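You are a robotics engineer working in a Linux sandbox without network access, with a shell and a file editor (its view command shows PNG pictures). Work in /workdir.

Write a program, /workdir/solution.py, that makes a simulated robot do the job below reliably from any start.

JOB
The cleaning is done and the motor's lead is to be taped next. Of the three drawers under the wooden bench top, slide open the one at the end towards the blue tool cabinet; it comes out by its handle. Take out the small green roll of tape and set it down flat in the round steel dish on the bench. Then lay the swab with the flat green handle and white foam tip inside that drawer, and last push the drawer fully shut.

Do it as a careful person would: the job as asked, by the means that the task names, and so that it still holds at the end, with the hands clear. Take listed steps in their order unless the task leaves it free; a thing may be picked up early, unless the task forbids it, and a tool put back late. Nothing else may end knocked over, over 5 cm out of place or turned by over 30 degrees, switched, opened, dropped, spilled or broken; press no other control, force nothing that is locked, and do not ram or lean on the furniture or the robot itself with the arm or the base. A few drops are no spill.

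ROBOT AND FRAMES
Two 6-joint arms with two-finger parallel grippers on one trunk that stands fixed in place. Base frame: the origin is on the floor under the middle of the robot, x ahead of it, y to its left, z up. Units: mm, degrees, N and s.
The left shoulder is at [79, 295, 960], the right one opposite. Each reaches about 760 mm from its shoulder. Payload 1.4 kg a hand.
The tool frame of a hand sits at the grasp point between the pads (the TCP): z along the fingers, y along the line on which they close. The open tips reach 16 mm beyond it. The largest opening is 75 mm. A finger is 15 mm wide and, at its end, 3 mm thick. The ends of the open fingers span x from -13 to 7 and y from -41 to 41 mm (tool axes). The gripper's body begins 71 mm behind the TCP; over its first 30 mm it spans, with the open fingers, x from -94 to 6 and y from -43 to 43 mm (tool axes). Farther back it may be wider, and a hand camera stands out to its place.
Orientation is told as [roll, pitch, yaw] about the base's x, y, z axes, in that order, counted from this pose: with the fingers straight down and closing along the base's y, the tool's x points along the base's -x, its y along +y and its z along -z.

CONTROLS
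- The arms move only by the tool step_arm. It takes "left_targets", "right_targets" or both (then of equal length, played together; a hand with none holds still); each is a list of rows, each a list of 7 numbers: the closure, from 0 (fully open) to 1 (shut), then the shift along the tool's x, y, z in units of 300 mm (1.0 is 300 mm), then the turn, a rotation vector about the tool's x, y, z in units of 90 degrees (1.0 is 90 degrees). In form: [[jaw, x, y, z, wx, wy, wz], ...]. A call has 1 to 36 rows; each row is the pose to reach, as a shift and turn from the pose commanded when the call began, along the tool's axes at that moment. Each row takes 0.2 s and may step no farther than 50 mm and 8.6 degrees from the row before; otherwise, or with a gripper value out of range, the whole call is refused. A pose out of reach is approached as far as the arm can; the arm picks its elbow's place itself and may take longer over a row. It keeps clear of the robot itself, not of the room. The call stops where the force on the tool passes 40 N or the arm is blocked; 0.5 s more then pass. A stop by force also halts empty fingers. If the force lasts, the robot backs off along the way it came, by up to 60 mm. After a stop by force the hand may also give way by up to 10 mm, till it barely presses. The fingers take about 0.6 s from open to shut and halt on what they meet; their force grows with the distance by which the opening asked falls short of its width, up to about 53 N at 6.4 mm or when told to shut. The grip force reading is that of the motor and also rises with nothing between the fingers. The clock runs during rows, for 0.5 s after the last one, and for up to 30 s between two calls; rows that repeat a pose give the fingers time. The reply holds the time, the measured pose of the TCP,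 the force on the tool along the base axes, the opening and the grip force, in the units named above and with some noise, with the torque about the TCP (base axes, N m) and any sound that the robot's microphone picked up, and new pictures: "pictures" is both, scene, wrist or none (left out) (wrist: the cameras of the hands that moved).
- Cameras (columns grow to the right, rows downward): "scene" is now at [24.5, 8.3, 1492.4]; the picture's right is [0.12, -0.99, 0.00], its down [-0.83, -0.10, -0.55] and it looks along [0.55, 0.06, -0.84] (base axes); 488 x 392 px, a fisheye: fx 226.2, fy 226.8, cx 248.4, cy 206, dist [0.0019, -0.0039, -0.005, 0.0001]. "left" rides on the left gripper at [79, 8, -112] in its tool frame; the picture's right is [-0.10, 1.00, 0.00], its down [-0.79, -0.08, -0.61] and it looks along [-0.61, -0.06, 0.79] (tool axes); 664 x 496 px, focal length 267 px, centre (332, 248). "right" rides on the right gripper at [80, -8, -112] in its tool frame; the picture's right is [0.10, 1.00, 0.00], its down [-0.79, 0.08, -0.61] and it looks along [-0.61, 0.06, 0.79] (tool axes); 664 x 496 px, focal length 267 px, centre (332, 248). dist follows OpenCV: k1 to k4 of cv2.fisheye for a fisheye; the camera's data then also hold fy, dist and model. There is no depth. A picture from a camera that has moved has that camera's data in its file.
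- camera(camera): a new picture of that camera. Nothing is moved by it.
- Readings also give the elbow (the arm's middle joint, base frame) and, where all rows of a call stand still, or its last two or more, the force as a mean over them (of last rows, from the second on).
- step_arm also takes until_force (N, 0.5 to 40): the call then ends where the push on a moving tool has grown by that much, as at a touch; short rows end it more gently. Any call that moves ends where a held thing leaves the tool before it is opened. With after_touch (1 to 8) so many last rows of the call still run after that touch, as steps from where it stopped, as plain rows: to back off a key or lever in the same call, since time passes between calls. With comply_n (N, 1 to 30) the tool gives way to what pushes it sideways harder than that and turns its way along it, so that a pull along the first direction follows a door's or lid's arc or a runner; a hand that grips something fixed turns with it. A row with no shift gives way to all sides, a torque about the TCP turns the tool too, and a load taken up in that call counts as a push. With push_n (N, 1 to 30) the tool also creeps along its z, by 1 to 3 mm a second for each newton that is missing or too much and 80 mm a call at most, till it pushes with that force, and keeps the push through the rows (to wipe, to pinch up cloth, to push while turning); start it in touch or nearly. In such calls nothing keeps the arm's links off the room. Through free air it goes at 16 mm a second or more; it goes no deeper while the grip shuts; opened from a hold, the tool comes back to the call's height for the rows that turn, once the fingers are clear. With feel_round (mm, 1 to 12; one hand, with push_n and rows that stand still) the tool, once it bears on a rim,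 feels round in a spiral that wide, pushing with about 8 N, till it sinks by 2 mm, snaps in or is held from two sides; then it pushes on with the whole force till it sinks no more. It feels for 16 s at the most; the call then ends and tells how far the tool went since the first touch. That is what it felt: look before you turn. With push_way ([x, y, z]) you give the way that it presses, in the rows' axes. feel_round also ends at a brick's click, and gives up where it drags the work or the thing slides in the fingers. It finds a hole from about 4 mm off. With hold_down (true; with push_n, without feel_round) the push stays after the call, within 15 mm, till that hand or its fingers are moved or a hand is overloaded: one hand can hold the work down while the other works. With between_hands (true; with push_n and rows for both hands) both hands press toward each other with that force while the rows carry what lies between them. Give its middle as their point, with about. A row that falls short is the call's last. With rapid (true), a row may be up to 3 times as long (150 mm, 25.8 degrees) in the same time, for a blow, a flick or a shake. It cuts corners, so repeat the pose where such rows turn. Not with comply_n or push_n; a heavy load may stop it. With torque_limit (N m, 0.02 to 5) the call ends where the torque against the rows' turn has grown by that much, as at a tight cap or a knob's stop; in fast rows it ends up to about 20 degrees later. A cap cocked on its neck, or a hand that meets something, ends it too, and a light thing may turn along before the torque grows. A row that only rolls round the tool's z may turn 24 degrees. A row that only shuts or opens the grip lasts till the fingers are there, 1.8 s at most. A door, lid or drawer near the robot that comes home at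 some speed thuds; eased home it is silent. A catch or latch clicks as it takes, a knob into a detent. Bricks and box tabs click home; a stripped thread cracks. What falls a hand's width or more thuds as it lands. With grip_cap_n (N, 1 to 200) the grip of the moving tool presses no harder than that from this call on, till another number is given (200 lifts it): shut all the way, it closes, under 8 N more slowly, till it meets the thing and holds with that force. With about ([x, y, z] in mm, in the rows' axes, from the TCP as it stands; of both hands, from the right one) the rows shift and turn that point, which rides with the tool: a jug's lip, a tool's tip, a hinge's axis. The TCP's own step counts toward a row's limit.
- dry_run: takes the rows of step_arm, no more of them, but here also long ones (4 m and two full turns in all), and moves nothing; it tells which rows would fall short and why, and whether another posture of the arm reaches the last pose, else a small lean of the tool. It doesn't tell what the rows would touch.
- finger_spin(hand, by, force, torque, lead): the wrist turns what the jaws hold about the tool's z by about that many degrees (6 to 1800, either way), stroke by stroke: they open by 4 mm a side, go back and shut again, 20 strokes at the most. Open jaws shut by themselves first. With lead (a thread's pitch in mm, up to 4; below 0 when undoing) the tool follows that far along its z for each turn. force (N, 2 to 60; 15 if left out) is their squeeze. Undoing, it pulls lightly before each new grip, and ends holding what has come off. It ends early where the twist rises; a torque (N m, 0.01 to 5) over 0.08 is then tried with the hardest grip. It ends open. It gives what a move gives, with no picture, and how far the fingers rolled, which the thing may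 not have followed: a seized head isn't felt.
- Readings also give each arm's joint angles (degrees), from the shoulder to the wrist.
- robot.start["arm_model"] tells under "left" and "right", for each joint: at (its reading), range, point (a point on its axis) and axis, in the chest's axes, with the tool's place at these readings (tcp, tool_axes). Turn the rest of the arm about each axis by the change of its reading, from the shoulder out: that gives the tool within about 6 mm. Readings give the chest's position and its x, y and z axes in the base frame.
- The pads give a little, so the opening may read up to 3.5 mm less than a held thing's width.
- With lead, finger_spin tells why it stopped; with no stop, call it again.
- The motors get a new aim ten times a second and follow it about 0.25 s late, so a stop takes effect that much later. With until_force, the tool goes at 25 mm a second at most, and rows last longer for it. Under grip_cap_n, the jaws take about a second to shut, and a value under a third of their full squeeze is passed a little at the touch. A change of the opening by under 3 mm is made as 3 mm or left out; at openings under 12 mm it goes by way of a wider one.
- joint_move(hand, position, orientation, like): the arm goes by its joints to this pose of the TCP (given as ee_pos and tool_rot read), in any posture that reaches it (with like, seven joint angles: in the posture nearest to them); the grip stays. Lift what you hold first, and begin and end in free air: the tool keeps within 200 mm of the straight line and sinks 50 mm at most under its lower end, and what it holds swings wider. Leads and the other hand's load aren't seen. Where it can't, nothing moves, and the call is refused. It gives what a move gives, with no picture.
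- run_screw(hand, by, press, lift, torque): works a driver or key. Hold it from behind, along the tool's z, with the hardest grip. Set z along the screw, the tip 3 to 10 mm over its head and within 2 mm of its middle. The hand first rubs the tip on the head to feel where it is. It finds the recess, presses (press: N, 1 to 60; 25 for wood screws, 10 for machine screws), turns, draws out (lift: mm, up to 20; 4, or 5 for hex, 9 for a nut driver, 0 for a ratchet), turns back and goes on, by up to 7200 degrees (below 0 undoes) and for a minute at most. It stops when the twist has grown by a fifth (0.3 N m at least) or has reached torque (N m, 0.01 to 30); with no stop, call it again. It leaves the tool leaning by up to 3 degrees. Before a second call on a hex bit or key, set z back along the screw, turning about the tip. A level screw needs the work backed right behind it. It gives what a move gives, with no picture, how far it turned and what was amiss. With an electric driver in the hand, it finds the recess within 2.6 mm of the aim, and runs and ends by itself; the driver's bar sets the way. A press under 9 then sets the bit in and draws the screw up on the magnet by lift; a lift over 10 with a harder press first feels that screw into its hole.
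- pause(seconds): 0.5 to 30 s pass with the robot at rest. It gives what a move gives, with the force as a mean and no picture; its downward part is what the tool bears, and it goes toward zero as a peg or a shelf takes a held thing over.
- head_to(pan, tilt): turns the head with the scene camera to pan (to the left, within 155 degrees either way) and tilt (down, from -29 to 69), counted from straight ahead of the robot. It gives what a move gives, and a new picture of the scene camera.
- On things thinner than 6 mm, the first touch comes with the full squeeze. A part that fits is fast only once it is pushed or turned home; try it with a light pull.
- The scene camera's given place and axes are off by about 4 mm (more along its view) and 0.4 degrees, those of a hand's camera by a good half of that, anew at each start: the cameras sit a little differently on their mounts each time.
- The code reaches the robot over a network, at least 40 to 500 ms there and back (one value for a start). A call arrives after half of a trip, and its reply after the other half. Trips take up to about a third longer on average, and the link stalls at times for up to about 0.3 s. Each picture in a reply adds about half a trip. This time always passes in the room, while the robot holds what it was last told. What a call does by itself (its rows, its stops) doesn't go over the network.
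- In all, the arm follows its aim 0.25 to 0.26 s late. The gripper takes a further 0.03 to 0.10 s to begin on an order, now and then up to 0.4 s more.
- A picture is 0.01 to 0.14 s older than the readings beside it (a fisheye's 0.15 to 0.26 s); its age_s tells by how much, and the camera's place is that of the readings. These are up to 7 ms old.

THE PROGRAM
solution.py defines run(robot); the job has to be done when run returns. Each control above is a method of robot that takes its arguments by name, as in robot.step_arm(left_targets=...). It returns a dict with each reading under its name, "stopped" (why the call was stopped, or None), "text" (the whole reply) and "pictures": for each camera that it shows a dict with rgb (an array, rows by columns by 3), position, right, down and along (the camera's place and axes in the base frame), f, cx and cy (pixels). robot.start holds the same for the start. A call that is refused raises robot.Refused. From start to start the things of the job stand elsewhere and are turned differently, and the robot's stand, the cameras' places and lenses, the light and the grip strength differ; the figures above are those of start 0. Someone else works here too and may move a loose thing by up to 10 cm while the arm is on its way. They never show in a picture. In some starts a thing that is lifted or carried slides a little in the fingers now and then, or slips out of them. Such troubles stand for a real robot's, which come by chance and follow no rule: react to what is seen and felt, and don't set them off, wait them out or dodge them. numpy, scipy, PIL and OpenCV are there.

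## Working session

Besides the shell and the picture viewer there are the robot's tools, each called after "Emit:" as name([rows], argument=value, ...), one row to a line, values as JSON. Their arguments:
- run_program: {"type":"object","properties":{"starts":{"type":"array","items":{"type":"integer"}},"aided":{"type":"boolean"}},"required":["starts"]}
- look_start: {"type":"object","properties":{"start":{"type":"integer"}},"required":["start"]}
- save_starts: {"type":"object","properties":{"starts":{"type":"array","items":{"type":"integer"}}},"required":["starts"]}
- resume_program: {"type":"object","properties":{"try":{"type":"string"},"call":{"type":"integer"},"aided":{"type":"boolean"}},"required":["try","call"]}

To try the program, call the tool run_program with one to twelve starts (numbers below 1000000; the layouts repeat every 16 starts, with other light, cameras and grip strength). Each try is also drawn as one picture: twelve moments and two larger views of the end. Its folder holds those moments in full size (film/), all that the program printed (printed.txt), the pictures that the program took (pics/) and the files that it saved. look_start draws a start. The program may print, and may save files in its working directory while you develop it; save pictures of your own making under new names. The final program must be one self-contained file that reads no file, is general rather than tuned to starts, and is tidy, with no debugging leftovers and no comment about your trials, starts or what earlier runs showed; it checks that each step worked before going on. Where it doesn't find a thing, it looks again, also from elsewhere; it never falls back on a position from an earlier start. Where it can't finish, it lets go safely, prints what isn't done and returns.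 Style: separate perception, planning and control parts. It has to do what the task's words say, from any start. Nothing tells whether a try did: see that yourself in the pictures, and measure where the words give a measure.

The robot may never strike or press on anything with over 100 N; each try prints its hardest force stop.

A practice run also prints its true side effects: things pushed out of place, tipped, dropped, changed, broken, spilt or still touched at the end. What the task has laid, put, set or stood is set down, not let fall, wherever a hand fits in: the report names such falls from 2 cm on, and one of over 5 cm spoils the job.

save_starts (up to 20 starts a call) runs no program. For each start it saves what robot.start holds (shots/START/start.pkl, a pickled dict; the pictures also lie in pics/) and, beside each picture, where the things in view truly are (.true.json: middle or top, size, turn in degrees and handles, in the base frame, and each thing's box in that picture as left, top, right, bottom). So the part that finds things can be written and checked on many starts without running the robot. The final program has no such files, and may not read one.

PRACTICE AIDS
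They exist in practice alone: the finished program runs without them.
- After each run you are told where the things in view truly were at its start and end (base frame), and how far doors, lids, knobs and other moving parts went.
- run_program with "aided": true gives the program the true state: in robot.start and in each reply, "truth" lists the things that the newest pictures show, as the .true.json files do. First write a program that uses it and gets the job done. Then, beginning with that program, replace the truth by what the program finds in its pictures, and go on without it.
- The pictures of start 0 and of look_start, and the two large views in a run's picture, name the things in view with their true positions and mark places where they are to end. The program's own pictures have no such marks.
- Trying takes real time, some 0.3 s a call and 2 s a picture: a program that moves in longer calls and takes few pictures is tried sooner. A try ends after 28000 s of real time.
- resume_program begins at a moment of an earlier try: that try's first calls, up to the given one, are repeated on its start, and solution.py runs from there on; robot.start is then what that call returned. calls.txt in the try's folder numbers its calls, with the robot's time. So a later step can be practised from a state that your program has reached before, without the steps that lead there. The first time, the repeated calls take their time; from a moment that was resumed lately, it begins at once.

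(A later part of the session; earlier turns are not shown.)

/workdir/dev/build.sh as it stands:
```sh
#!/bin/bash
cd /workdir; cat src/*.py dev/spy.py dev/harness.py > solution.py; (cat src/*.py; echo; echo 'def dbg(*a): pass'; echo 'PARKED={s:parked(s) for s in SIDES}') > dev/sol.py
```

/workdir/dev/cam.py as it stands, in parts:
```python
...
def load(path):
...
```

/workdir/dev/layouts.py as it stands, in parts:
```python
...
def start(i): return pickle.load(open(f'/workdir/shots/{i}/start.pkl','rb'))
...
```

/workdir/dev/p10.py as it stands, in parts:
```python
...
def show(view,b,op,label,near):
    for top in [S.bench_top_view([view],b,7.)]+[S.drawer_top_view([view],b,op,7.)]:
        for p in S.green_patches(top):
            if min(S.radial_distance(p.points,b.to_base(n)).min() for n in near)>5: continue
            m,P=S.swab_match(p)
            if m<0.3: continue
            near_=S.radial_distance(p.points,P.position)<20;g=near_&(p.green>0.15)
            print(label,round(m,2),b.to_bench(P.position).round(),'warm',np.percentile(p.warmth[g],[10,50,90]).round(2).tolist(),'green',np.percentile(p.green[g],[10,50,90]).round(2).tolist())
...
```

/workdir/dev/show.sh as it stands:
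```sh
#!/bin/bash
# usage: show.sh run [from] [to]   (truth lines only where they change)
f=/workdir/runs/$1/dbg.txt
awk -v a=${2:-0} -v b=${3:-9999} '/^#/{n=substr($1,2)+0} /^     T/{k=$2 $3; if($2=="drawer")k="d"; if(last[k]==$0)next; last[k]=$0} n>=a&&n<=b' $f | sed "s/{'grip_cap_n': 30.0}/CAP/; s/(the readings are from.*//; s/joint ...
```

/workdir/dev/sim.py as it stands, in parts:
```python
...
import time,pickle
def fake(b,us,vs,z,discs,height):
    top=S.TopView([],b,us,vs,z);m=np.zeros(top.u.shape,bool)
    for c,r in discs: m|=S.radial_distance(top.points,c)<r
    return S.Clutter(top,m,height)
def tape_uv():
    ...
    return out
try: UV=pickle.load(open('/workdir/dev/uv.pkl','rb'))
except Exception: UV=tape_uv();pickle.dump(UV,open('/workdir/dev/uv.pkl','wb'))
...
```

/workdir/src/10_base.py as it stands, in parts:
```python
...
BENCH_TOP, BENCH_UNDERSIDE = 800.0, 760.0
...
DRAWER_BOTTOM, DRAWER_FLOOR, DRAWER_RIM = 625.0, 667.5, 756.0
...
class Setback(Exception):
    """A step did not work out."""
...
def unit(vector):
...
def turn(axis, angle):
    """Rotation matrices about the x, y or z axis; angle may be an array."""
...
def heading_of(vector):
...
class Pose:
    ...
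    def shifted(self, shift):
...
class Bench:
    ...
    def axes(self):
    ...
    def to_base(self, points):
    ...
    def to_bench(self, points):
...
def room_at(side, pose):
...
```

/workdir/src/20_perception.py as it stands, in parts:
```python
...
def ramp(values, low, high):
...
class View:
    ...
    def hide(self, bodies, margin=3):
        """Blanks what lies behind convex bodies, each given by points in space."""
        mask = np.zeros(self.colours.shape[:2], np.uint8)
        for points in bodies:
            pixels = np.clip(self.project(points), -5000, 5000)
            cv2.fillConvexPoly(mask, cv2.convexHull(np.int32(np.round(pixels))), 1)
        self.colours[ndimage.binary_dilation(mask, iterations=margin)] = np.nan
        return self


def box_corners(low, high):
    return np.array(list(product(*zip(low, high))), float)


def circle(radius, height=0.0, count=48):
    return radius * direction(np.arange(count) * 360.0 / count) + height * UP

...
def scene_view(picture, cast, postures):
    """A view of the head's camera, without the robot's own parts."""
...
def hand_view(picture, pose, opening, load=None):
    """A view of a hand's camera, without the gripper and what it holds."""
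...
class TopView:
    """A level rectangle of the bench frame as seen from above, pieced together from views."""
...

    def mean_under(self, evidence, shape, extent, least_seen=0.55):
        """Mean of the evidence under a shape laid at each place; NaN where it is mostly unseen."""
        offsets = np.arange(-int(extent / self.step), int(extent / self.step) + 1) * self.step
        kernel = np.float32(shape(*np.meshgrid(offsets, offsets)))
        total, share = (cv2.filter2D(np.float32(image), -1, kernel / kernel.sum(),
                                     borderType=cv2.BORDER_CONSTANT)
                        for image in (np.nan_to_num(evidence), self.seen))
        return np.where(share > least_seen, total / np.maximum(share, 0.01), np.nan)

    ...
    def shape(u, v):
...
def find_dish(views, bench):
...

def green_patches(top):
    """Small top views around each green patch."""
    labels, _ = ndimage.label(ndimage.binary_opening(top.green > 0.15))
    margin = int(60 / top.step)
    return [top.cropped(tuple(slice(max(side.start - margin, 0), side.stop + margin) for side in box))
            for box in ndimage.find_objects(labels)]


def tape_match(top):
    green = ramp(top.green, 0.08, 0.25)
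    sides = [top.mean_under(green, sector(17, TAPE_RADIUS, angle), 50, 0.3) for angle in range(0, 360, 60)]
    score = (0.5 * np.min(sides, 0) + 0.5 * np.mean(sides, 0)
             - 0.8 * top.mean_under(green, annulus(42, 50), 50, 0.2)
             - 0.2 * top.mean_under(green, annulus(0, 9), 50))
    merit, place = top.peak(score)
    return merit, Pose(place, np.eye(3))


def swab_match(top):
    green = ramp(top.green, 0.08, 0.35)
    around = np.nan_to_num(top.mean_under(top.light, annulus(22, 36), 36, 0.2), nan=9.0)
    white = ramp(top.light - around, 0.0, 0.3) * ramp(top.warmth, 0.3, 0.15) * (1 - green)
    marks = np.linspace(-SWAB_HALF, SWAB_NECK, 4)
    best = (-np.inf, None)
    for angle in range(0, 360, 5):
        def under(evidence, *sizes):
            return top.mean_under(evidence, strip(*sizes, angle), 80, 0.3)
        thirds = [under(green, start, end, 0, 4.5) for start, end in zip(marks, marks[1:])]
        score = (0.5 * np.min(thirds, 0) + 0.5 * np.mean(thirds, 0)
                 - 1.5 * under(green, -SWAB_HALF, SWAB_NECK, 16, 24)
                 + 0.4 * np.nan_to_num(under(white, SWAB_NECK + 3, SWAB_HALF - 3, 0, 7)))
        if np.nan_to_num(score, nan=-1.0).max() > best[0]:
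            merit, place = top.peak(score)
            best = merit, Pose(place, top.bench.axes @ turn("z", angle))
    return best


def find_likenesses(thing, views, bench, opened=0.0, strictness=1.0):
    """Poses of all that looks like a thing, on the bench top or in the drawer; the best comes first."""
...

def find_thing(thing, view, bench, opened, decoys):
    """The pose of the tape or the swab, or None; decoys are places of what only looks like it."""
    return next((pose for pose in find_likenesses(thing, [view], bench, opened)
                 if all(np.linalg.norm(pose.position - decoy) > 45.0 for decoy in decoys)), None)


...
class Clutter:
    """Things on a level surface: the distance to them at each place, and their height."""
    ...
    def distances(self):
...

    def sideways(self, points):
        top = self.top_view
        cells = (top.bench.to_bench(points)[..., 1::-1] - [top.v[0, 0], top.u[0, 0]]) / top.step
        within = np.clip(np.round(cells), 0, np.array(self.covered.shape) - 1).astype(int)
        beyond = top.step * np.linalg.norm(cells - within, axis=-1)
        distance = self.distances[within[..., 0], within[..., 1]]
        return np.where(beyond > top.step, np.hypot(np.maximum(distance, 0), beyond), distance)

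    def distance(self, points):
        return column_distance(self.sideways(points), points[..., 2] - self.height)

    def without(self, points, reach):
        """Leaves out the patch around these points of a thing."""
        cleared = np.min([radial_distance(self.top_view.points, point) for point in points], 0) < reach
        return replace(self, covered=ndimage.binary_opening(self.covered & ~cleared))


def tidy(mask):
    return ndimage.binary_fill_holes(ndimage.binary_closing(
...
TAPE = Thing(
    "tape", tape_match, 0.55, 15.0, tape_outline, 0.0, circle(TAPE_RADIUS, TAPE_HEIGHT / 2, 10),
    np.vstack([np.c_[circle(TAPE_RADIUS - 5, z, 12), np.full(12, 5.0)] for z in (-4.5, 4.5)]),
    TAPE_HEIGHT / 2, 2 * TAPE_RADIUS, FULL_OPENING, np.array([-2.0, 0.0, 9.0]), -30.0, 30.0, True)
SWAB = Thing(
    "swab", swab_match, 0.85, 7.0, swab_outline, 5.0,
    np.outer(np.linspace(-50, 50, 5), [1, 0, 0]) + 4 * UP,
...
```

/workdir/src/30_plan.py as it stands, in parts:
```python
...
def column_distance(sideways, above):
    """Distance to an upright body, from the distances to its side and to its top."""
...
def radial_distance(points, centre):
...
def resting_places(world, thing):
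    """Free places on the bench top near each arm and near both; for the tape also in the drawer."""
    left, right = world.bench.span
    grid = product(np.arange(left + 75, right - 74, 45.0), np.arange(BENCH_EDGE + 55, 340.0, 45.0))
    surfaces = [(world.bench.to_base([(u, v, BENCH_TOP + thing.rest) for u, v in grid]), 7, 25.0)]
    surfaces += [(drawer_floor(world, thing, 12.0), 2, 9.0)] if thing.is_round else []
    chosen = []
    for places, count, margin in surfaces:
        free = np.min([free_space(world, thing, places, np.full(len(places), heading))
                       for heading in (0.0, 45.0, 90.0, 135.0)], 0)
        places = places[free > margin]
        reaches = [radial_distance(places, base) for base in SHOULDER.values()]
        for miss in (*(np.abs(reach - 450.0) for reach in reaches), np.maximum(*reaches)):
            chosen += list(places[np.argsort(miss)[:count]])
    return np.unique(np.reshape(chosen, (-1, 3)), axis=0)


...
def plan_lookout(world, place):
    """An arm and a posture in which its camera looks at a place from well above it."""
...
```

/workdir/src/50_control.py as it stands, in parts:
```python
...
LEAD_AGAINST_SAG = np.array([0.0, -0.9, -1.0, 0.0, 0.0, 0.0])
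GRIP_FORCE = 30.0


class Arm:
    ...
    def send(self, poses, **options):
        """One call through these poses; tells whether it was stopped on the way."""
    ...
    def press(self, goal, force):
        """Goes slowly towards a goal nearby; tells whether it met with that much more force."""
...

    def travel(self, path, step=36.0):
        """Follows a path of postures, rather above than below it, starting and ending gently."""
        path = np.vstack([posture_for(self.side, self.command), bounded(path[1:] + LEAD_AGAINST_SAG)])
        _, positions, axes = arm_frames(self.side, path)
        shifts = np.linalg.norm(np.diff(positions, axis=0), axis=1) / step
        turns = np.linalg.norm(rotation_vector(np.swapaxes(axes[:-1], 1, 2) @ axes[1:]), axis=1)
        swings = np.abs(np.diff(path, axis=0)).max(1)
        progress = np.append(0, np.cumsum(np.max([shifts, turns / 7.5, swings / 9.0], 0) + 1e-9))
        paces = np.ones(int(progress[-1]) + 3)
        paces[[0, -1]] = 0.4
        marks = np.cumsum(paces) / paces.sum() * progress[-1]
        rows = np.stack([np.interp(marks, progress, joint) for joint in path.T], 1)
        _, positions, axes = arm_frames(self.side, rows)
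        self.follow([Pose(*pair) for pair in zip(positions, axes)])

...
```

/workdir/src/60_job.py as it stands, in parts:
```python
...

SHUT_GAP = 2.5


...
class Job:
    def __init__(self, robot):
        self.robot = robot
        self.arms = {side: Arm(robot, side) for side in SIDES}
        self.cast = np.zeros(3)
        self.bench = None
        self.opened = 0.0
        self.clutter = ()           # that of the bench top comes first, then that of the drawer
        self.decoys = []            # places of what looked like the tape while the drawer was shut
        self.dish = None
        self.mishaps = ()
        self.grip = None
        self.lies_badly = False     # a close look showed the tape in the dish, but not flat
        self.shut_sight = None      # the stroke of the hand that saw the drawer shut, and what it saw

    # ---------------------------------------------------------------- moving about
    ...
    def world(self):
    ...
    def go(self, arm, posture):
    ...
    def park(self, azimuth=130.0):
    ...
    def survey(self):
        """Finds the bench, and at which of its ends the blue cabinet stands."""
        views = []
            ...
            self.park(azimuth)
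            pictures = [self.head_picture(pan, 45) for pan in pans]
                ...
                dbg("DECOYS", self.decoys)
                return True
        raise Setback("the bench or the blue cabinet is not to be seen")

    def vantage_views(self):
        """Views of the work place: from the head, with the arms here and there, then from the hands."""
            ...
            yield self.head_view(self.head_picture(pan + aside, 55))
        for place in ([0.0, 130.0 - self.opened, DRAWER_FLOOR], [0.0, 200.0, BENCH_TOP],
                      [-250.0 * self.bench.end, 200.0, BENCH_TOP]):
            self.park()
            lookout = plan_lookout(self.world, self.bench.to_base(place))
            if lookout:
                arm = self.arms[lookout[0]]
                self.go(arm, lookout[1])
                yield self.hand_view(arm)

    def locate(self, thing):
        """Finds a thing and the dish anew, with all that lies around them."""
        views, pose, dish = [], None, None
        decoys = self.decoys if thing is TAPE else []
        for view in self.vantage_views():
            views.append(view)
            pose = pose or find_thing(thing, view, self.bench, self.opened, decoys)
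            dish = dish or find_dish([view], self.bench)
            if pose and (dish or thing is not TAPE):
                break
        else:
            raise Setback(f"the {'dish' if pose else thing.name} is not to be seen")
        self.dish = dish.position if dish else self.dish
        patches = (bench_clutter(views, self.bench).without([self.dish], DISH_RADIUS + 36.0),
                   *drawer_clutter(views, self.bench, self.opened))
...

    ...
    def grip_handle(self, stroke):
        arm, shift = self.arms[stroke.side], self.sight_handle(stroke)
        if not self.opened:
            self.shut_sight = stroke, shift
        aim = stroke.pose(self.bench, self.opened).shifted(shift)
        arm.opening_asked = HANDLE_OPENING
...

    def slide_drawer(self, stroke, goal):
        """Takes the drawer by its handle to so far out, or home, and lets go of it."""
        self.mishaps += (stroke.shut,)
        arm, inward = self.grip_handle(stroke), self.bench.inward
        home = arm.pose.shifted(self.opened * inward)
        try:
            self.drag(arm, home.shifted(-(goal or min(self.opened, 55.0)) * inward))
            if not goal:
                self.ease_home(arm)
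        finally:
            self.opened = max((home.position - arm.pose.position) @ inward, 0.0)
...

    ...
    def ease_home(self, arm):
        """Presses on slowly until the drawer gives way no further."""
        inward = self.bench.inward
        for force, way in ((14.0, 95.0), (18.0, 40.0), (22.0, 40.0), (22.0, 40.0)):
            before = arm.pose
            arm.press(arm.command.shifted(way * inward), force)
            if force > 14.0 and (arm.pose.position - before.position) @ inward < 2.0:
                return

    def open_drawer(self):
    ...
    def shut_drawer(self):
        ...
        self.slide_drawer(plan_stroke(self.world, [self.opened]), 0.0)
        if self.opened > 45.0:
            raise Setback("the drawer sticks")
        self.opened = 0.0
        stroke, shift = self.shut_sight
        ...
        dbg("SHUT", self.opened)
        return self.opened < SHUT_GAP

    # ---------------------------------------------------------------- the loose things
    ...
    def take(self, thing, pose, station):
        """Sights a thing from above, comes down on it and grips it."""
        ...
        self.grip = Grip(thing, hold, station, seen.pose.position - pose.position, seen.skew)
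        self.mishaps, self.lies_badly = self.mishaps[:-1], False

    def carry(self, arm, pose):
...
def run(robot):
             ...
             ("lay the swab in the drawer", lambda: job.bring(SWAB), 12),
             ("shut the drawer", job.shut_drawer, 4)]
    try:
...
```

```bash
cd /workdir && cat > dev/ed.py <<'EOF'
def sub(path, a, b):
    s=open(path).read(); assert s.count(a)==1,(path,a,s.count(a)); open(path,'w').write(s.replace(a,b))
B,P,N,C,J=['/workdir/src/'+n for n in ('10_base.py','20_perception.py','30_plan.py','50_control.py','60_job.py')]
EOF
python - <<'EOF'
import sys;sys.path.insert(0,'/workdir/dev')
from ed import *
# yellow veto
sub(P,'''def green_patches(top):
    """Small top views around each green patch."""
    labels, _ = ndimage.label(ndimage.binary_opening(top.green > 0.15))
''','''def green_share(top, full):
    """How green each place is, from 0 to 1; yellow does not count."""
    return ramp(top.green, 0.08, full) * ramp(top.warmth, 0.75, 0.5)


def green_patches(top):
    """Small top views around each green patch."""
    labels, _ = ndimage.label(ndimage.binary_opening(green_share(top, 0.22) > 0.5))
''')
sub(P,"green = ramp(top.green, 0.08, 0.25)","green = green_share(top, 0.25)")
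sub(P,"green = ramp(top.green, 0.08, 0.35)","green = green_share(top, 0.35)")
sub(P,'''def find_thing(thing, view, bench, opened, decoys):
    """The pose of the tape or the swab, or None; decoys are places of what only looks like it."""
    return next((pose for pose in find_likenesses(thing, [view], bench, opened)
                 if all(np.linalg.norm(pose.position - decoy) > 45.0 for decoy in decoys)), None)
''','''def find_thing(thing, view, bench, opened, decoys):
    """Likely poses of the tape or the swab; decoys are places of what only looks like it."""
    return [pose for pose in find_likenesses(thing, [view], bench, opened)
            if all(np.linalg.norm(pose.position - decoy) > 50.0 for decoy in decoys)]
''')
sub(P,'''    def sideways(self, points):
        top = self.top_view
        cells = (top.bench.to_bench(points)[..., 1::-1] - [top.v[0, 0], top.u[0, 0]]) / top.step
        within = np.clip(np.round(cells), 0, np.array(self.covered.shape) - 1).astype(int)
        beyond = top.step * np.linalg.norm(cells - within, axis=-1)
        distance = self.distances[within[..., 0], within[..., 1]]
        return np.where(beyond > top.step, np.hypot(np.maximum(distance, 0), beyond), distance)

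    def distance(self, points):
        return column_distance(self.sideways(points), points[..., 2] - self.height)
''','''    def distance(self, points):
        nearest, beyond = self.top_view.look_up(self.distances, points)
        sideways = np.where(beyond > self.top_view.step, np.hypot(np.maximum(nearest, 0), beyond), nearest)
        return column_distance(sideways, points[..., 2] - self.height)

    def is_in_sight(self, points, radius):
        """Whether the surface was seen all round these points."""
        top = self.top_view
        return top.look_up(top.step * ndimage.distance_transform_edt(top.seen), points)[0] > radius
''')
sub(P,'''    def mean_under(self''','''    def look_up(self, image, points):
        """The values of an image like this view at points, and how far outside of it these lie."""
        cells = (self.bench.to_bench(points)[..., 1::-1] - [self.v[0, 0], self.u[0, 0]]) / self.step
        within = np.clip(np.round(cells), 0, np.array(image.shape) - 1).astype(int)
        return image[within[..., 0], within[..., 1]], self.step * np.linalg.norm(cells - within, axis=-1)

    def mean_under(self''')
sub(P,'''        self.colours[ndimage.binary_dilation(mask, iterations=margin)] = np.nan
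        return self
''','''        self.colours[ndimage.binary_dilation(mask, iterations=margin)] = np.nan
        return self

    def hide_horizon(self):
        """Blanks what a hand's camera sees at too flat an angle to tell its place."""
        pixels = np.dstack(np.indices(self.colours.shape[:2])[::-1])
        rays = unit(np.dstack([(pixels - self.centre) / self.focal, np.ones(pixels.shape[:2])]))
        self.colours[rays @ self.axes[2] > -0.55] = np.nan
        return self
''')
# rests in sight
sub(N,'''    """Free places on the bench top near each arm and near both; for the tape also in the drawer."""
''','''    """Free places in sight on the bench top, near each arm and near both; for the tape also in the drawer."""
''')
sub(N,'''    surfaces = [(world.bench.to_base([(u, v, BENCH_TOP + thing.rest) for u, v in grid]), 7, 25.0)]
''','''    on_top = world.bench.to_base([(u, v, BENCH_TOP + thing.rest) for u, v in grid])
    surfaces = [(on_top[world.clutter[0].is_in_sight(on_top, 70.0)], 7, 25.0)]
''')
sub('/workdir/dev/sim.py','''    return S.Clutter(top,m,height)''','''    view=S.scene_view(dict(HEAD,**head_axes(S.heading_of(b.to_base([-50.,60,0])),55)),np.zeros(3),S.PARKED);top=S.TopView([view],b,us,vs,z)
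    return S.Clutter(top,m,height)''')
sub('/workdir/dev/sim.py','''def fake(''','''HEAD=pickle.load(open('/workdir/shots/0/start.pkl','rb'))['pictures']['scene']
def head_axes(pan,tilt):
    R=S.turn('z',pan)@S.turn('y',tilt);return dict(along=R[:,0],right=-R[:,1],down=-R[:,2])
def fake(''')
# job
sub(J,'''        self.grip = None
        self.lies_badly = False ''','''        self.grip = None
        self.tried = []             # places at which a thing was sought since the last grip
        self.lost_at = []           # where the hand was when a thing slipped out of it
        self.lies_badly = False ''')
sub(J,'''        for place in ([0.0, 130.0 - self.opened, DRAWER_FLOOR], [0.0, 200.0, BENCH_TOP],
                      [-250.0 * self.bench.end, 200.0, BENCH_TOP]):
            self.park()
            lookout = plan_lookout(self.world, self.bench.to_base(place))
            if lookout:
                arm = self.arms[lookout[0]]
                self.go(arm, lookout[1])
                yield self.hand_view(arm)
''','''        places = self.bench.to_base([[0.0, 130.0 - self.opened, DRAWER_FLOOR], [0.0, 200.0, BENCH_TOP],
                                     [-250.0 * self.bench.end, 200.0, BENCH_TOP]])
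        for place in [*self.lost_at, *places]:
            self.park()
            lookout = plan_lookout(self.world, place)
            if lookout:
                arm = self.arms[lookout[0]]
                self.go(arm, lookout[1])
                yield self.hand_view(arm).hide_horizon()
''')
sub(J,'''        views, pose, dish = [], None, None
        decoys = self.decoys if thing is TAPE else []
        for view in self.vantage_views():
            views.append(view)
            pose = pose or find_thing(thing, view, self.bench, self.opened, decoys)
            dish = dish or find_dish([view], self.bench)
            if pose and (dish or thing is not TAPE):
                break
        else:
            raise Setback(f"the {'dish' if pose else thing.name} is not to be seen")
        self.dish = dish.position if dish else self.dish
''','''        def tries_at(pose):
            return sum(radial_distance(pose.position, place) < 30.0 for place in self.tried)

        views, found, dish = [], [], None
        for view in self.vantage_views():
            views.append(view)
            dish = dish or find_dish([view], self.bench)
            self.dish = dish.position if dish else self.dish
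            found += find_thing(thing, view, self.bench, self.opened, self.decoys if thing is TAPE else [self.dish])
            if min(map(tries_at, found), default=2) < 2 and (dish or thing is not TAPE):
                break
        if not found or self.dish is None:
            raise Setback(f"the {'dish' if found else thing.name} is not to be seen")
        pose = min(found, key=tries_at)
''')
sub(J,'''            self.grip = None
            pose = self.locate(thing)
''','''            if self.grip:
                self.lost_at = [np.append(self.arms[self.grip.station.side].pose.position[:2], BENCH_TOP)]
            self.grip = None
            pose = self.locate(thing)
''')
sub(J,'''                return True
            self.park()
            self.take(''','''                return True
            self.tried.append(pose.position)
            self.park()
            self.take(''')
sub(J,'''        self.mishaps, self.lies_badly = self.mishaps[:-1], False
''','''        self.mishaps, self.tried, self.lost_at, self.lies_badly = self.mishaps[:-1], [], [], False
''')
sub(J,'''        if not self.opened:
            self.shut_sight = stroke, shift
''','''        self.shut_sight = self.shut_sight or (stroke, shift)
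''')
sub(J,'''            if not goal:
                self.ease_home(arm)
''','''            if not goal and (self.opened < 2 * AJAR or room_at(arm.side, home) > 8.0):
                self.ease_home(arm)
''')
sub(J,"min(self.opened, 55.0)","min(self.opened, AJAR)")
sub(J,'''        """Takes the drawer by its handle to so far out, or home, and lets go of it."""
''','''        """Takes the drawer by its handle to so far out, or home, and lets go of it.

        An arm that would be stretched at home leaves the last of the way to another grip."""
''')
sub(J,"SHUT_GAP = 2.5\n","AJAR, SHUT_GAP = 45.0, 2.5\nHOME_PUSH = 12.0\n")
sub(J,'''        inward = self.bench.inward
        for force, way in ((14.0, 95.0), (18.0, 40.0), (22.0, 40.0), (22.0, 40.0)):
            before = arm.pose
            arm.press(arm.command.shifted(way * inward), force)
            if force > 14.0 and (arm.pose.position - before.position) @ inward < 2.0:
                return
''','''        for seconds in (4.0, 2.0, 2.0, 2.0):
            if arm.push(self.bench.inward, HOME_PUSH, seconds) < 1.5:
                return
''')
sub(J,'''        if self.opened > 45.0:
            raise Setback("the drawer sticks")
''','''        if self.opened > 25.0:
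            raise Setback("the drawer is still ajar")
''')
sub(J,'''        return self.opened < SHUT_GAP
''','''        if self.opened > SHUT_GAP:
            raise Setback("the drawer is still ajar")
        return True
''')
sub(J,'job.shut_drawer, 4)','job.shut_drawer, 6)')
sub(C,'''    def travel(self''','''    def push(self, way, force, seconds):
        """Creeps along a way until the hand presses with that force; tells how far it went."""
        before = self.pose
        self.send([self.command] * int(seconds / ROW_TIME), push_n=force,
                  push_way=list(map(float, way @ self.command.axes)))
        self.command, self.command_is_known = self.pose, False
        return (self.pose.position - before.position) @ way

    def travel(self''')
sub(C,"GRIP_FORCE = 30.0\n","GRIP_FORCE = 30.0\nROW_TIME = 0.2\n")
EOF
dev/build.sh; grep -n "decoy" src/60_job.py; cd dev; OMP_NUM_THREADS=1 python p10.py; OMP_NUM_THREADS=1 python p9.py; OMP_NUM_THREADS=1 timeout 400 python sim.py 7 9 8 1
```

```text
37:        self.decoys = []            # places of what looked like the tape while the drawer was shut
119:                self.decoys = [pose.position for pose in find_likenesses(TAPE, views, self.bench, strictness=0.6)]
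120:                dbg("DECOYS", self.decoys)
150:            found += find_thing(thing, view, self.bench, self.opened, self.decoys if thing is TAPE else [self.dish])
013_start49#26 1.28 [198. 124. 807.] warm [-0.15, -0.01, 0.21] green [0.18, 0.36, 0.44]
012_start40#49 1.35 [111.  73. 807.] warm [-0.09, 0.09, 0.35] green [0.19, 0.4, 0.59]
drawer 28 [(0.65, '1349#26'), (0.72, '1454#26'), (0.72, '1457#23'), (0.74, '1455#27'), (0.75, '1237#23'), (0.76, '1239#25'), (0.77, '1236#40'), (0.78, '1341#26')] median 0.85
dish 33 [(0.45, '1235#59'), (0.47, '1235#60'), (0.48, '1235#58'), (0.49, '1236#76'), (0.49, '1455#92'), (0.5, '1236#78'), (0.52, '1248#60'), (0.53, '1236#77')] median 0.62
bench 6 [(0.89, '1457#50'), (0.9, '1240#49'), (0.91, '1341#52'), (0.93, '1456#52'), (0.98, '1343#53'), (0.98, '1347#58')] median 0.93
14.454797983169556
7 r310.0
    tape: [r t-25 r588 z686 roll-112 room4 hov90 > r t-15 r537 z686 roll-102 room25 hov110] c88 [l t35 r622 z684 roll21 room12 hov110 > l t40 r635 z818 roll-9 room22 hov70] c22 (g11) 6s
    swab: [l t20 r527 z817 roll-44 room31 hov70 > l t20 r525 z685 roll35 room47 hov110] c42 (g9) 6s
9 r310.0
    tape: [r t30 r540 z684 roll37 room63 hov70 > r t50 r670 z815 roll-4 room28 hov70] c53 [l t45 r542 z816 roll-3 room136 hov70 > l t50 r678 z817 roll15 room11 hov70] c26 (g21) 6s
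    swab: [l t5 r469 z817 roll18 room36 hov70 > l t5 r463 z817 roll-55 room50 hov70] c41 [r t45 r668 z816 roll2 room12 hov70 > r t40 r563 z684 roll45 room56 hov70] c24 (g3) 8s
8 l270.0
    tape: [r t0 r404 z686 roll53 room106 hov70 > r t-5 r514 z819 roll-101 room28 hov70] c66 [r t50 r514 z815 roll-28 room113 hov70 > r t60 r722 z833 roll-4 room7 hov70] c48 (g41) 7s
    swab: [r t0 r469 z817 roll-78 room48 hov70 > r t0 r455 z684 roll-4 room36 hov70] c4 (g1) 3s
1 l310.0
    tape: [l t20 r268 z685 roll-76 room69 hov70 > l t50 r689 z817 roll-4 room9 hov70] c40 (g22) 5s
    swab: [l t5 r468 z817 roll-39 room41 hov70 > l t5 r289 z684 roll1 room97 hov70] c4 (g1) 3sTraceback (most recent call last):
  File "/workdir/dev/p10.py", line 13, in <module>
    c=C[n];th=c['th'];b=bench_of(th);show(S.scene_view(c['pic'],c['cast'],c['post']),b,th['right bench drawer']['now'],n,[near,b.to_bench(th['foam swab']['centre'])])
                                     ~~~~^^^^^^^^^^^^^^^^^^^^^^^^^^^^^^^^^^^^^^^^^^^^^^^^^^^^^^^^^^^^^^^^^^^^^^^^^^^^^^^^^^^^^^^^^^^^^^^^^^^^^^^^^^^^^^^^^^^^^^^^^^^^^
  File "/workdir/dev/p10.py", line 11, in show
    print(label,round(m,2),b.to_bench(P.position).round(),'warm',np.percentile(p.warmth[g],[10,50,90]).round(2).tolist(),'green',np.percentile(p.green[g],[10,50,90]).round(2).tolist())
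                                                                 ~~~~~~~~~~~~~^^^^^^^^^^^^^^^^^^^^^^^^
    return _quantile_unchecked(
        a, q, axis, out, overwrite_input, method, keepdims, weights)
    return _ureduce(a,
                    func=_quantile_ureduce_func,
    ...<5 lines>...
                    overwrite_input=overwrite_input,
                    method=method)
    r = func(a, **kwargs)
    result = _quantile(arr,
                       quantiles=q,
    ...<2 lines>...
                       out=out,
                       weights=wgt)
    slices_having_nans = np.isnan(arr[-1, ...])
                                  ~~~^^^^^^^^^
IndexError: index -1 is out of bounds for axis 0 with size 0
```

```bash
cd /workdir/dev && sed -i 's/g=near_&(p.green>0.15)/g=near_\&(p.green>0.15) if (near_\&(p.green>0.15)).any() else near_/' p10.py && OMP_NUM_THREADS=1 python p10.py
```

```text
013_start49#26 1.28 [198. 124. 807.] warm [-0.15, -0.01, 0.21] green [0.18, 0.36, 0.44]
012_start40#49 1.35 [111.  73. 807.] warm [-0.09, 0.09, 0.35] green [0.19, 0.4, 0.59]
012_start40#49 0.4 [182. 131. 807.] warm [0.44, 0.45, 0.47] green [0.03, 0.04, 0.05]
013_start49#104 0.88 [  33. -164.  674.] warm [-0.25, -0.2, -0.18] green [0.16, 0.23, 0.26]
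014_start57#81 1.31 [-345.  121.  807.] warm [-0.05, 0.07, 0.25] green [0.2, 0.37, 0.48]
014_start57#81 0.49 [-130.  208.  807.] warm [-0.06, 0.14, 0.34] green [0.17, 0.28, 0.46]
013_start43#118 1.0 [  17. -120.  674.] warm [-0.26, -0.23, -0.21] green [0.18, 0.26, 0.3]
[836.0, 194.0, 807.0]
hand 0.88 [-91. 265. 807.] warm [-0.14, -0.09, 0.25] green [0.28, 0.76, 1.1]
```

```bash
cd /workdir && sed -i 's/"swab", swab_match, 0.85/"swab", swab_match, 0.75/; s/decoy) > 50.0/decoy) > 58.0/' src/20_perception.py && dev/build.sh
```

```text
(no output)
```

Emit:
run_program(starts=[58,59,60,61,62,63,64,65,71,73], aided=true)

```text
start 58: the program ran to its end; ended at 301 s after 121 calls; force stops 0; side effects: none; picture: runs/016_start58/film.png
truly, at the start (base frame, mm): right bench drawer middle [750.0, 254.0, 691.0], slid to 0.0 (shut 0.0, open 330.0); steel parts dish middle [713.0, 496.0, 813.0], turned 20.0 degrees; foam swab middle [611.0, 389.0, 806.0], turned -66.0 degrees; middle bench drawer middle [452.0, 551.0, 691.0], slid to 0.0 (shut 0.0, open 330.0); star screwdriver middle [566.0, 615.0, 813.0], turned 45.0 degrees
truly, at the end (base frame, mm): right bench drawer middle [750.0, 254.0, 691.0], slid to 0.0 (shut 0.0, open 330.0); insulating tape middle [717.0, 498.0, 813.0], turned 165.0 degrees; steel parts dish middle [713.0, 496.0, 813.0], turned 20.0 degrees
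truly, parts that move: right bench drawer slides from 0 (shut) to 330 (open) mm: 0 at the start, 0 to 295 on the way, 0 at the end; middle bench drawer slides from 0 (shut) to 330 (open) mm: 0 at the start, 0 to 0 on the way, 0 at the end; left bench drawer slides from 0 (shut) to 330 (open) mm: 0 at the start, 0 to 0 on the way, 0 at the end
Done: the tape is in the dish, and the swab is in the shut drawer.

start 59: the program ran to its end; ended at 326 s after 136 calls; force stops 2, the hardest at 40 N; side effects: none; picture: runs/016_start59/film.png
truly, at the start (base frame, mm): right bench drawer middle [678.0, -113.0, 691.0], slid to 0.0 (shut 0.0, open 330.0); steel parts dish middle [690.0, -147.0, 813.0], turned -177.0 degrees; foam swab middle [627.0, -16.0, 806.0], turned -133.0 degrees; felt oiler middle [624.0, -335.0, 807.0], turned -132.0 degrees
truly, at the end (base frame, mm): right bench drawer middle [678.0, -113.0, 691.0], slid to -0.0 (shut 0.0, open 330.0); insulating tape middle [685.0, -151.0, 813.0], turned 0.0 degrees; steel parts dish middle [691.0, -147.0, 813.0], turned -177.0 degrees
truly, parts that move: right bench drawer slides from 0 (shut) to 330 (open) mm: 0 at the start, 0 to 283.7 on the way, -0 at the end; middle bench drawer slides from 0 (shut) to 330 (open) mm: 0 at the start, 0 to 0 on the way, 0 at the end
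Done: the tape is in the dish, and the swab is in the shut drawer.

start 60: the program ran to its end; ended at 393 s after 146 calls; force stops 0; side effects: none; picture: runs/016_start60/film.png
truly, at the start (base frame, mm): right bench drawer middle [678.0, -43.0, 691.0], slid to 0.0 (shut 0.0, open 330.0); steel parts dish middle [680.0, -141.0, 813.0], turned 133.0 degrees; foam swab middle [528.0, -110.0, 806.0], turned -138.0 degrees; felt oiler middle [612.0, -276.0, 807.0], turned -132.0 degrees
truly, at the end (base frame, mm): right bench drawer middle [678.0, -43.0, 691.0], slid to -0.0 (shut 0.0, open 330.0); insulating tape middle [684.0, -140.0, 813.0], turned 27.0 degrees; steel parts dish middle [680.0, -141.0, 813.0], turned 133.0 degrees
truly, parts that move: right bench drawer slides from 0 (shut) to 330 (open) mm: 0 at the start, 0 to 283.5 on the way, -0 at the end
setback #71: the swab is not where it was
setback #123: the left arm does not reach
Done: the tape is in the dish, and the swab is in the shut drawer.

start 61: the program ran to its end; ended at 266 s after 103 calls; force stops 0; side effects: none; picture: runs/016_start61/film.png
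truly, at the start (base frame, mm): right bench drawer middle [607.0, -43.0, 691.0], slid to 0.0 (shut 0.0, open 330.0); steel parts dish middle [630.0, -128.0, 813.0], turned 69.0 degrees; foam swab middle [451.0, -119.0, 806.0], turned -101.0 degrees; felt oiler middle [542.0, -275.0, 807.0], turned -132.0 degrees; new belt clip middle [675.0, -414.0, 810.0], turned -135.0 degrees
truly, at the end (base frame, mm): right bench drawer middle [607.0, -43.0, 691.0], slid to -0.0 (shut 0.0, open 330.0); insulating tape middle [630.0, -131.0, 813.0], turned 127.0 degrees; steel parts dish middle [630.0, -128.0, 813.0], turned 69.0 degrees
truly, parts that move: right bench drawer slides from 0 (shut) to 330 (open) mm: 0 at the start, 0 to 304.4 on the way, -0 at the end; middle bench drawer slides from 0 (shut) to 330 (open) mm: 0 at the start, 0 to 0 on the way, 0 at the end
Done: the tape is in the dish, and the swab is in the shut drawer.

start 62: the program ran to its end; ended at 326 s after 122 calls; force stops 0; side effects: none; picture: runs/016_start62/film.png
truly, at the start (base frame, mm): right bench drawer middle [678.0, -113.0, 691.0], slid to 0.0 (shut 0.0, open 330.0); steel parts dish middle [714.0, -151.0, 813.0], turned -31.0 degrees; foam swab middle [540.0, -130.0, 806.0], turned 46.0 degrees; felt oiler middle [645.0, -313.0, 807.0], turned -132.0 degrees
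truly, at the end (base frame, mm): right bench drawer middle [678.0, -113.0, 691.0], slid to -0.0 (shut 0.0, open 330.0); insulating tape middle [715.0, -149.0, 813.0], turned 52.0 degrees; steel parts dish middle [714.0, -151.0, 813.0], turned -31.0 degrees
truly, parts that move: right bench drawer slides from 0 (shut) to 330 (open) mm: 0 at the start, 0 to 285 on the way, -0 at the end; middle bench drawer slides from 0 (shut) to 330 (open) mm: 0 at the start, 0 to 0 on the way, 0 at the end
Done: the tape is in the dish, and the swab is in the shut drawer.

start 63: the program ran to its end; ended at 337 s after 128 calls; force stops 1, the hardest at 40 N; side effects: none; picture: runs/016_start63/film.png
truly, at the start (base frame, mm): right bench drawer middle [607.0, -114.0, 691.0], slid to 0.0 (shut 0.0, open 330.0); steel parts dish middle [758.0, -107.0, 813.0], turned 26.0 degrees; foam swab middle [548.0, -90.0, 806.0], turned -120.0 degrees; felt oiler middle [605.0, -283.0, 807.0], turned -132.0 degrees
truly, at the end (base frame, mm): right bench drawer middle [607.0, -114.0, 691.0], slid to -0.0 (shut 0.0, open 330.0); insulating tape middle [754.0, -112.0, 813.0], turned -122.0 degrees; steel parts dish middle [758.0, -108.0, 813.0], turned 26.0 degrees
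truly, parts that move: right bench drawer slides from 0 (shut) to 330 (open) mm: 0 at the start, 0 to 304 on the way, -0 at the end; middle bench drawer slides from 0 (shut) to 330 (open) mm: 0 at the start, 0 to 0 on the way, 0 at the end; motor pulley turns from 0 (shut) to 360 (open) degrees: -0 at the start, -0 to -0 on the way, -0 at the end
setback #39: the fingers came down beside the tape
Done: the tape is in the dish, and the swab is in the shut drawer.

start 64: the program ran to its end; ended at 260 s after 113 calls; force stops 0; side effects: none; picture: runs/016_start64/film.png
truly, at the start (base frame, mm): right bench drawer middle [750.0, 254.0, 691.0], slid to 0.0 (shut 0.0, open 330.0); steel parts dish middle [691.0, 347.0, 813.0], turned 125.0 degrees; foam swab middle [439.0, 443.0, 806.0], turned -30.0 degrees
truly, at the end (base frame, mm): right bench drawer middle [750.0, 254.0, 691.0], slid to -0.0 (shut 0.0, open 330.0); insulating tape middle [697.0, 346.0, 813.0], turned 103.0 degrees; steel parts dish middle [692.0, 347.0, 813.0], turned 125.0 degrees
truly, parts that move: right bench drawer slides from 0 (shut) to 330 (open) mm: 0 at the start, 0 to 294.4 on the way, -0 at the end; middle bench drawer slides from 0 (shut) to 330 (open) mm: 0 at the start, 0 to 0 on the way, 0 at the end; left bench drawer slides from 0 (shut) to 330 (open) mm: 0 at the start, 0 to 0 on the way, 0 at the end
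Done: the tape is in the dish, and the swab is in the shut drawer.

start 65: the program ran to its end; ended at 366 s after 163 calls; force stops 0; side effects: none; picture: runs/016_start65/film.png
truly, at the start (base frame, mm): right bench drawer middle [607.0, 99.0, 691.0], slid to 0.0 (shut 0.0, open 330.0); steel parts dish middle [709.0, 69.0, 813.0], turned -128.0 degrees; foam swab middle [416.0, -4.0, 806.0], turned -179.0 degrees; felt oiler middle [543.0, -133.0, 807.0], turned -132.0 degrees; new belt clip middle [675.0, -273.0, 810.0], turned -135.0 degrees; new drive belt middle [754.0, -180.0, 804.0]; spray bottle middle [812.0, -402.0, 935.0], turned -130.0 degrees
truly, at the end (base frame, mm): right bench drawer middle [607.0, 99.0, 691.0], slid to -0.0 (shut 0.0, open 330.0); insulating tape middle [711.0, 69.0, 813.0], turned -58.0 degrees; steel parts dish middle [709.0, 69.0, 813.0], turned -128.0 degrees
truly, parts that move: right bench drawer slides from 0 (shut) to 330 (open) mm: 0 at the start, 0 to 296.6 on the way, -0 at the end; middle bench drawer slides from 0 (shut) to 330 (open) mm: 0 at the start, 0 to 0 on the way, 0 at the end
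setback #126: the drawer is still ajar
setback #142: the left arm does not reach
Done: the tape is in the dish, and the swab is in the shut drawer.

start 71: the program ran to its end; ended at 1154 s after 368 calls; force stops 0; side effects: none; picture: runs/016_start71/film.png
truly, at the start (base frame, mm): right bench drawer middle [821.0, 183.0, 691.0], slid to 0.0 (shut 0.0, open 330.0); steel parts dish middle [693.0, 357.0, 813.0], turned 142.0 degrees; foam swab middle [573.0, 418.0, 806.0], turned -123.0 degrees
truly, at the end (base frame, mm): right bench drawer middle [821.0, 183.0, 691.0], slid to -0.0 (shut 0.0, open 330.0); insulating tape middle [695.0, 359.0, 813.0], turned 23.0 degrees; steel parts dish middle [693.0, 358.0, 813.0], turned 142.0 degrees
truly, parts that move: right bench drawer slides from 0 (shut) to 330 (open) mm: 0 at the start, 0 to 312.5 on the way, -0 at the end; middle bench drawer slides from 0 (shut) to 330 (open) mm: 0 at the start, 0 to 0 on the way, 0 at the end; left bench drawer slides from 0 (shut) to 330 (open) mm: 0 at the start, 0 to 0 on the way, 0 at the end; motor pulley turns from 0 (shut) to 360 (open) degrees: -0 at the start, -0 to -0 on the way, -0 at the end; volts dial turns from 0 (shut) to 240 (open) degrees: 0 at the start, 0 to 0 on the way, 0 at the end
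setback #74: the tape is not where it was
setback #83: the tape is not where it was
setback #112: the tape is not where it was
setback #139: the tape is not where it was
setback #168: the tape is not where it was
setback #194: the tape is not where it was
setback #222: the tape is not where it was
setback #323: the drawer is still ajar
setback #335: the right arm does not reach
Done: the tape is in the dish, and the swab is in the shut drawer.

start 73: the program ran to its end; ended at 647 s after 237 calls; force stops 0; side effects: none; picture: runs/016_start73/film.png
truly, at the start (base frame, mm): right bench drawer middle [821.0, 41.0, 691.0], slid to 0.0 (shut 0.0, open 330.0); steel parts dish middle [725.0, 167.0, 813.0], turned 41.0 degrees; foam swab middle [525.0, 237.0, 806.0], turned 153.0 degrees
truly, at the end (base frame, mm): right bench drawer middle [820.0, 41.0, 691.0], slid to 0.4 (shut 0.0, open 330.0); insulating tape middle [727.0, 163.0, 813.0], turned -54.0 degrees; steel parts dish middle [725.0, 166.0, 813.0], turned 41.0 degrees; foam swab middle [842.0, -81.0, 674.0], turned 135.0 degrees
truly, parts that move: right bench drawer slides from 0 (shut) to 330 (open) mm: 0 at the start, 0 to 307.1 on the way, 0.4 at the end; middle bench drawer slides from 0 (shut) to 330 (open) mm: 0 at the start, 0 to 0 on the way, 0 at the end; left bench drawer slides from 0 (shut) to 330 (open) mm: 0 at the start, 0 to 0 on the way, 0 at the end; volts dial turns from 0 (shut) to 240 (open) degrees: 0 at the start, 0 to 0 on the way, 0 at the end
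setback #40: the right arm was stopped on its way
setback #41: the tape slipped out of the fingers
setback #52: the tape is not where it was
Done: the tape is in the dish, and the swab is in the shut drawer.
```

```bash
cd /workdir && dev/show.sh 016_start73 30 66 | cut -c1-190; grep -n "^#40" runs/016_start73/dbg.txt | cut -c1-500
```

```text
#30 t=93.4 r n=4 p=[583.9 -221.5 719.4] F=[1.0 0.0 1.9] o=75.0 g=0.0   
#31 camera {'camera': 'right'} 
   fit tape_outline 0.76 0.96 [-0.1  0.2 -0.   0.2 -0.  -0.3  0.   0.  -0. ]
SEEN tape [ 590.8 -226.7  675.4] 0.0 [-1.1 -0.  -0.3]
#32 t=97.0 r n=3 p=[586.4 -224.7 695.8] F=[-6.4 -0.6 2.2] o=75.0 g=0.1   
#33 t=98.2 r n=1 p=[585.7 -222.3 687.6] F=[-5.1 -2.1 3.3] o=75.0 g=0.1   
#34 t=99.7 r n=2 p=[588.4 -224.3 684.5] F=[-4.5 -0.2 3.8] o=75.0 g=0.1   
#35 t=101.1 r n=2 p=[592.4 -220.9 684.3] F=[-7.0 -2.4 5.1] o=75.0 g=0.0   
     T drawer 307.0
     T tape [593.0 -228.0 677.0] -137.0 0
#36 t=102.4 r n=2 p=[592.8 -223.6 683.7] F=[-1.6 0.0 7.2] o=75.0 g=0.0   
OFFSET 0.88 [ 4.4 -3.7  7. ]
#37 t=104.6 r n=3 p=[593.3 -224.3 683.6] F=[-4.8 -0.4 7.3] o=59.4 g=25.7 CAP  
     T drawer 306.7
     T tape [594.0 -225.0 677.0] -135.0 0
#38 t=106.3 r n=4 p=[578.0 -223.7 711.7] F=[0.1 0.4 -1.5] o=59.4 g=26.2   
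     T tape [578.0 -226.0 704.0] -135.0 3
#39 t=108.1 r n=4 p=[586.7 -222.2 752.7] F=[-1.7 0.6 -2.7] o=59.4 g=26.2   
     T tape [586.0 -222.0 744.0] -135.0 2
PUT right t50.0 h45 [569.7 123.2 815. ] hov[-13.3 -13.3  70. ] goal=False q=[38.8 66.8 51.  12.4  4.8 -4. ]
#40 t=116.3 r n=13 p=[578.7 -66.2 823.9] F=[-4.3 -3.3 0.0] o=19.5 g=0.1  stopped in row 7 (right hand): the held thing left the tool; the commanded pose is now the measured one ['stopped in 
     T tape [602.0 -116.0 677.0] -119.0 0
SETBACK the right arm was stopped on its way
PUT right t50.0 h45 [569.7 123.2 815. ] hov[-13.3 -13.3  70. ] goal=False q=[38.8 66.8 51.  12.4  4.8 -4. ]
#41 t=123.8 r n=8 p=[565.8 112.9 918.3] F=[-3.7 -2.3 -1.2] o=0.0 g=42.0   
SETBACK the tape slipped out of the fingers
#42 t=133.5 r n=32 p=[43.2 -605.6 1005.9] F=[0.6 3.5 -1.3] o=0.0 g=41.8   
#43 t=135.6 r n=6 p=[-118.9 -520.2 1002.4] F=[3.8 2.8 -2.6] o=0.0 g=41.7   
#44 head_to {'pan': -1.0874395600522953 'tilt': 55.0} 
LOCATED tape [ 606.5 -116.6  677. ] 0.0 [727.6 161.  800. ]
TAKE right t35.0 h30 [ 600.6 -120.   684.1] hov[ 0.  0. 90.] goal=False q=[ 17.1  68.9  71.    5.8   7.4 -10.6]
#45 t=149.4 r n=24 p=[388.5 -199.3 965.2] F=[-2.9 -1.1 0.4] o=75.0 g=0.0   
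#46 t=152.1 r n=9 p=[611.0 -118.8 796.0] F=[-1.1 0.2 1.7] o=75.0 g=0.1   
#47 camera {'camera': 'right'} 
   fit tape_outline 0.76 0.95 [ 0.  -0.   0.1 -0.4 -0.3  0.4  0.   0.   0. ]
SEEN tape [ 601.  -119.6  678.9] -0.0 [ 0.1 -0.2  0.4]
#48 t=156.9 r n=6 p=[597.1 -123.8 721.6] F=[0.4 1.4 2.0] o=75.0 g=0.1   
     T tape [610.0 -166.0 677.0] -116.0 0
#49 t=158.1 r n=1 p=[597.8 -120.7 722.0] F=[-8.2 -3.1 2.4] o=75.0 g=0.1   
     T tape [616.0 -207.0 677.0] -116.0 0
#50 t=159.3 r n=1 p=[598.3 -123.7 721.8] F=[4.1 1.1 -1.8] o=75.0 g=0.1   
#51 t=160.5 r n=1 p=[590.6 -122.3 716.0] F=[5.5 2.5 -3.8] o=75.0 g=0.1   
#52 camera {'camera': 'right'} 
   fit tape_outline 0.03 0.11 [-0.6  1.2  0.7 -0.4  0.8 -0.3  0.   0.   0. ]
   fit tape_outline 0.05 0.17 [-0.2  0.9 -0.1  0.7  0.2 -0.5  0.   2.6  0. ]
SETBACK the tape is not where it was
#53 t=165.7 r n=5 p=[600.9 -123.8 782.3] F=[9.3 2.2 -2.0] o=75.0 g=0.1   
#54 t=175.7 r n=31 p=[-56.6 -571.5 1004.3] F=[4.4 5.4 -4.6] o=75.0 g=0.1   
#55 t=177.2 r n=3 p=[-119.6 -518.8 1004.7] F=[2.3 2.3 -2.2] o=75.0 g=0.0   
#56 head_to {'pan': -1.0874395600522953 'tilt': 55.0} 
LOCATED tape [ 624.1 -209.8  677. ] 0.0 [727.6 161.1 800. ]
TAKE right t30.0 h-15 [ 618.1 -208.2  684.4] hov[ 0.  0. 70.] goal=False q=[ 11.4  72.2  61.1  19.4 -12.8  23.2]
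#57 t=192.4 r n=33 p=[624.7 -207.7 773.2] F=[-9.8 -3.2 0.9] o=75.0 g=0.1   
#58 camera {'camera': 'right'} 
   fit tape_outline 0.73 0.94 [-0.2 -0.2 -0.4 -0.8  0.6 -0.4  0.   0.   0. ]
SEEN tape [ 613.5 -206.5  677.3] -0.0 [-0.6 -0.6 -1.4]
#59 t=196.8 r n=2 p=[604.0 -205.4 749.1] F=[8.7 1.7 -2.5] o=75.0 g=0.0   
#60 t=198.6 r n=4 p=[605.2 -205.1 716.7] F=[-4.2 -1.9 2.2] o=75.0 g=0.1   
#61 t=200.0 r n=2 p=[608.6 -204.8 719.1] F=[8.4 2.9 -4.3] o=75.0 g=0.0   
#62 camera {'camera': 'right'} 
   fit tape_outline 0.72 0.91 [ 0.2 -0.2 -0.1  0.2  0.  -0.5  0.   0.   0. ]
SEEN tape [ 614.8 -206.6  676.6] -0.0 [-0.2 -1.  -1.6]
#63 t=203.7 r n=4 p=[614.9 -204.7 701.6] F=[-9.9 -2.0 3.1] o=75.0 g=0.0   
#64 t=205.1 r n=2 p=[610.3 -202.8 696.3] F=[0.6 -0.5 1.1] o=75.0 g=0.0   
#65 t=206.5 r n=2 p=[613.1 -205.0 692.7] F=[-6.2 -0.8 3.9] o=75.0 g=0.1   
#66 t=207.9 r n=2 p=[607.9 -206.4 685.2] F=[2.7 0.6 1.8] o=75.0 g=0.1   
181:#40 t=116.3 r n=13 p=[578.7, -66.2, 823.9] F=[-4.3, -3.3, 0.0] o=19.5 g=0.1  stopped in row 7 (right hand): the held thing left the tool; the commanded pose is now the measured one ['stopped in row 7 (right hand): the held thing left the tool; the commanded pose is now the measured one']
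```

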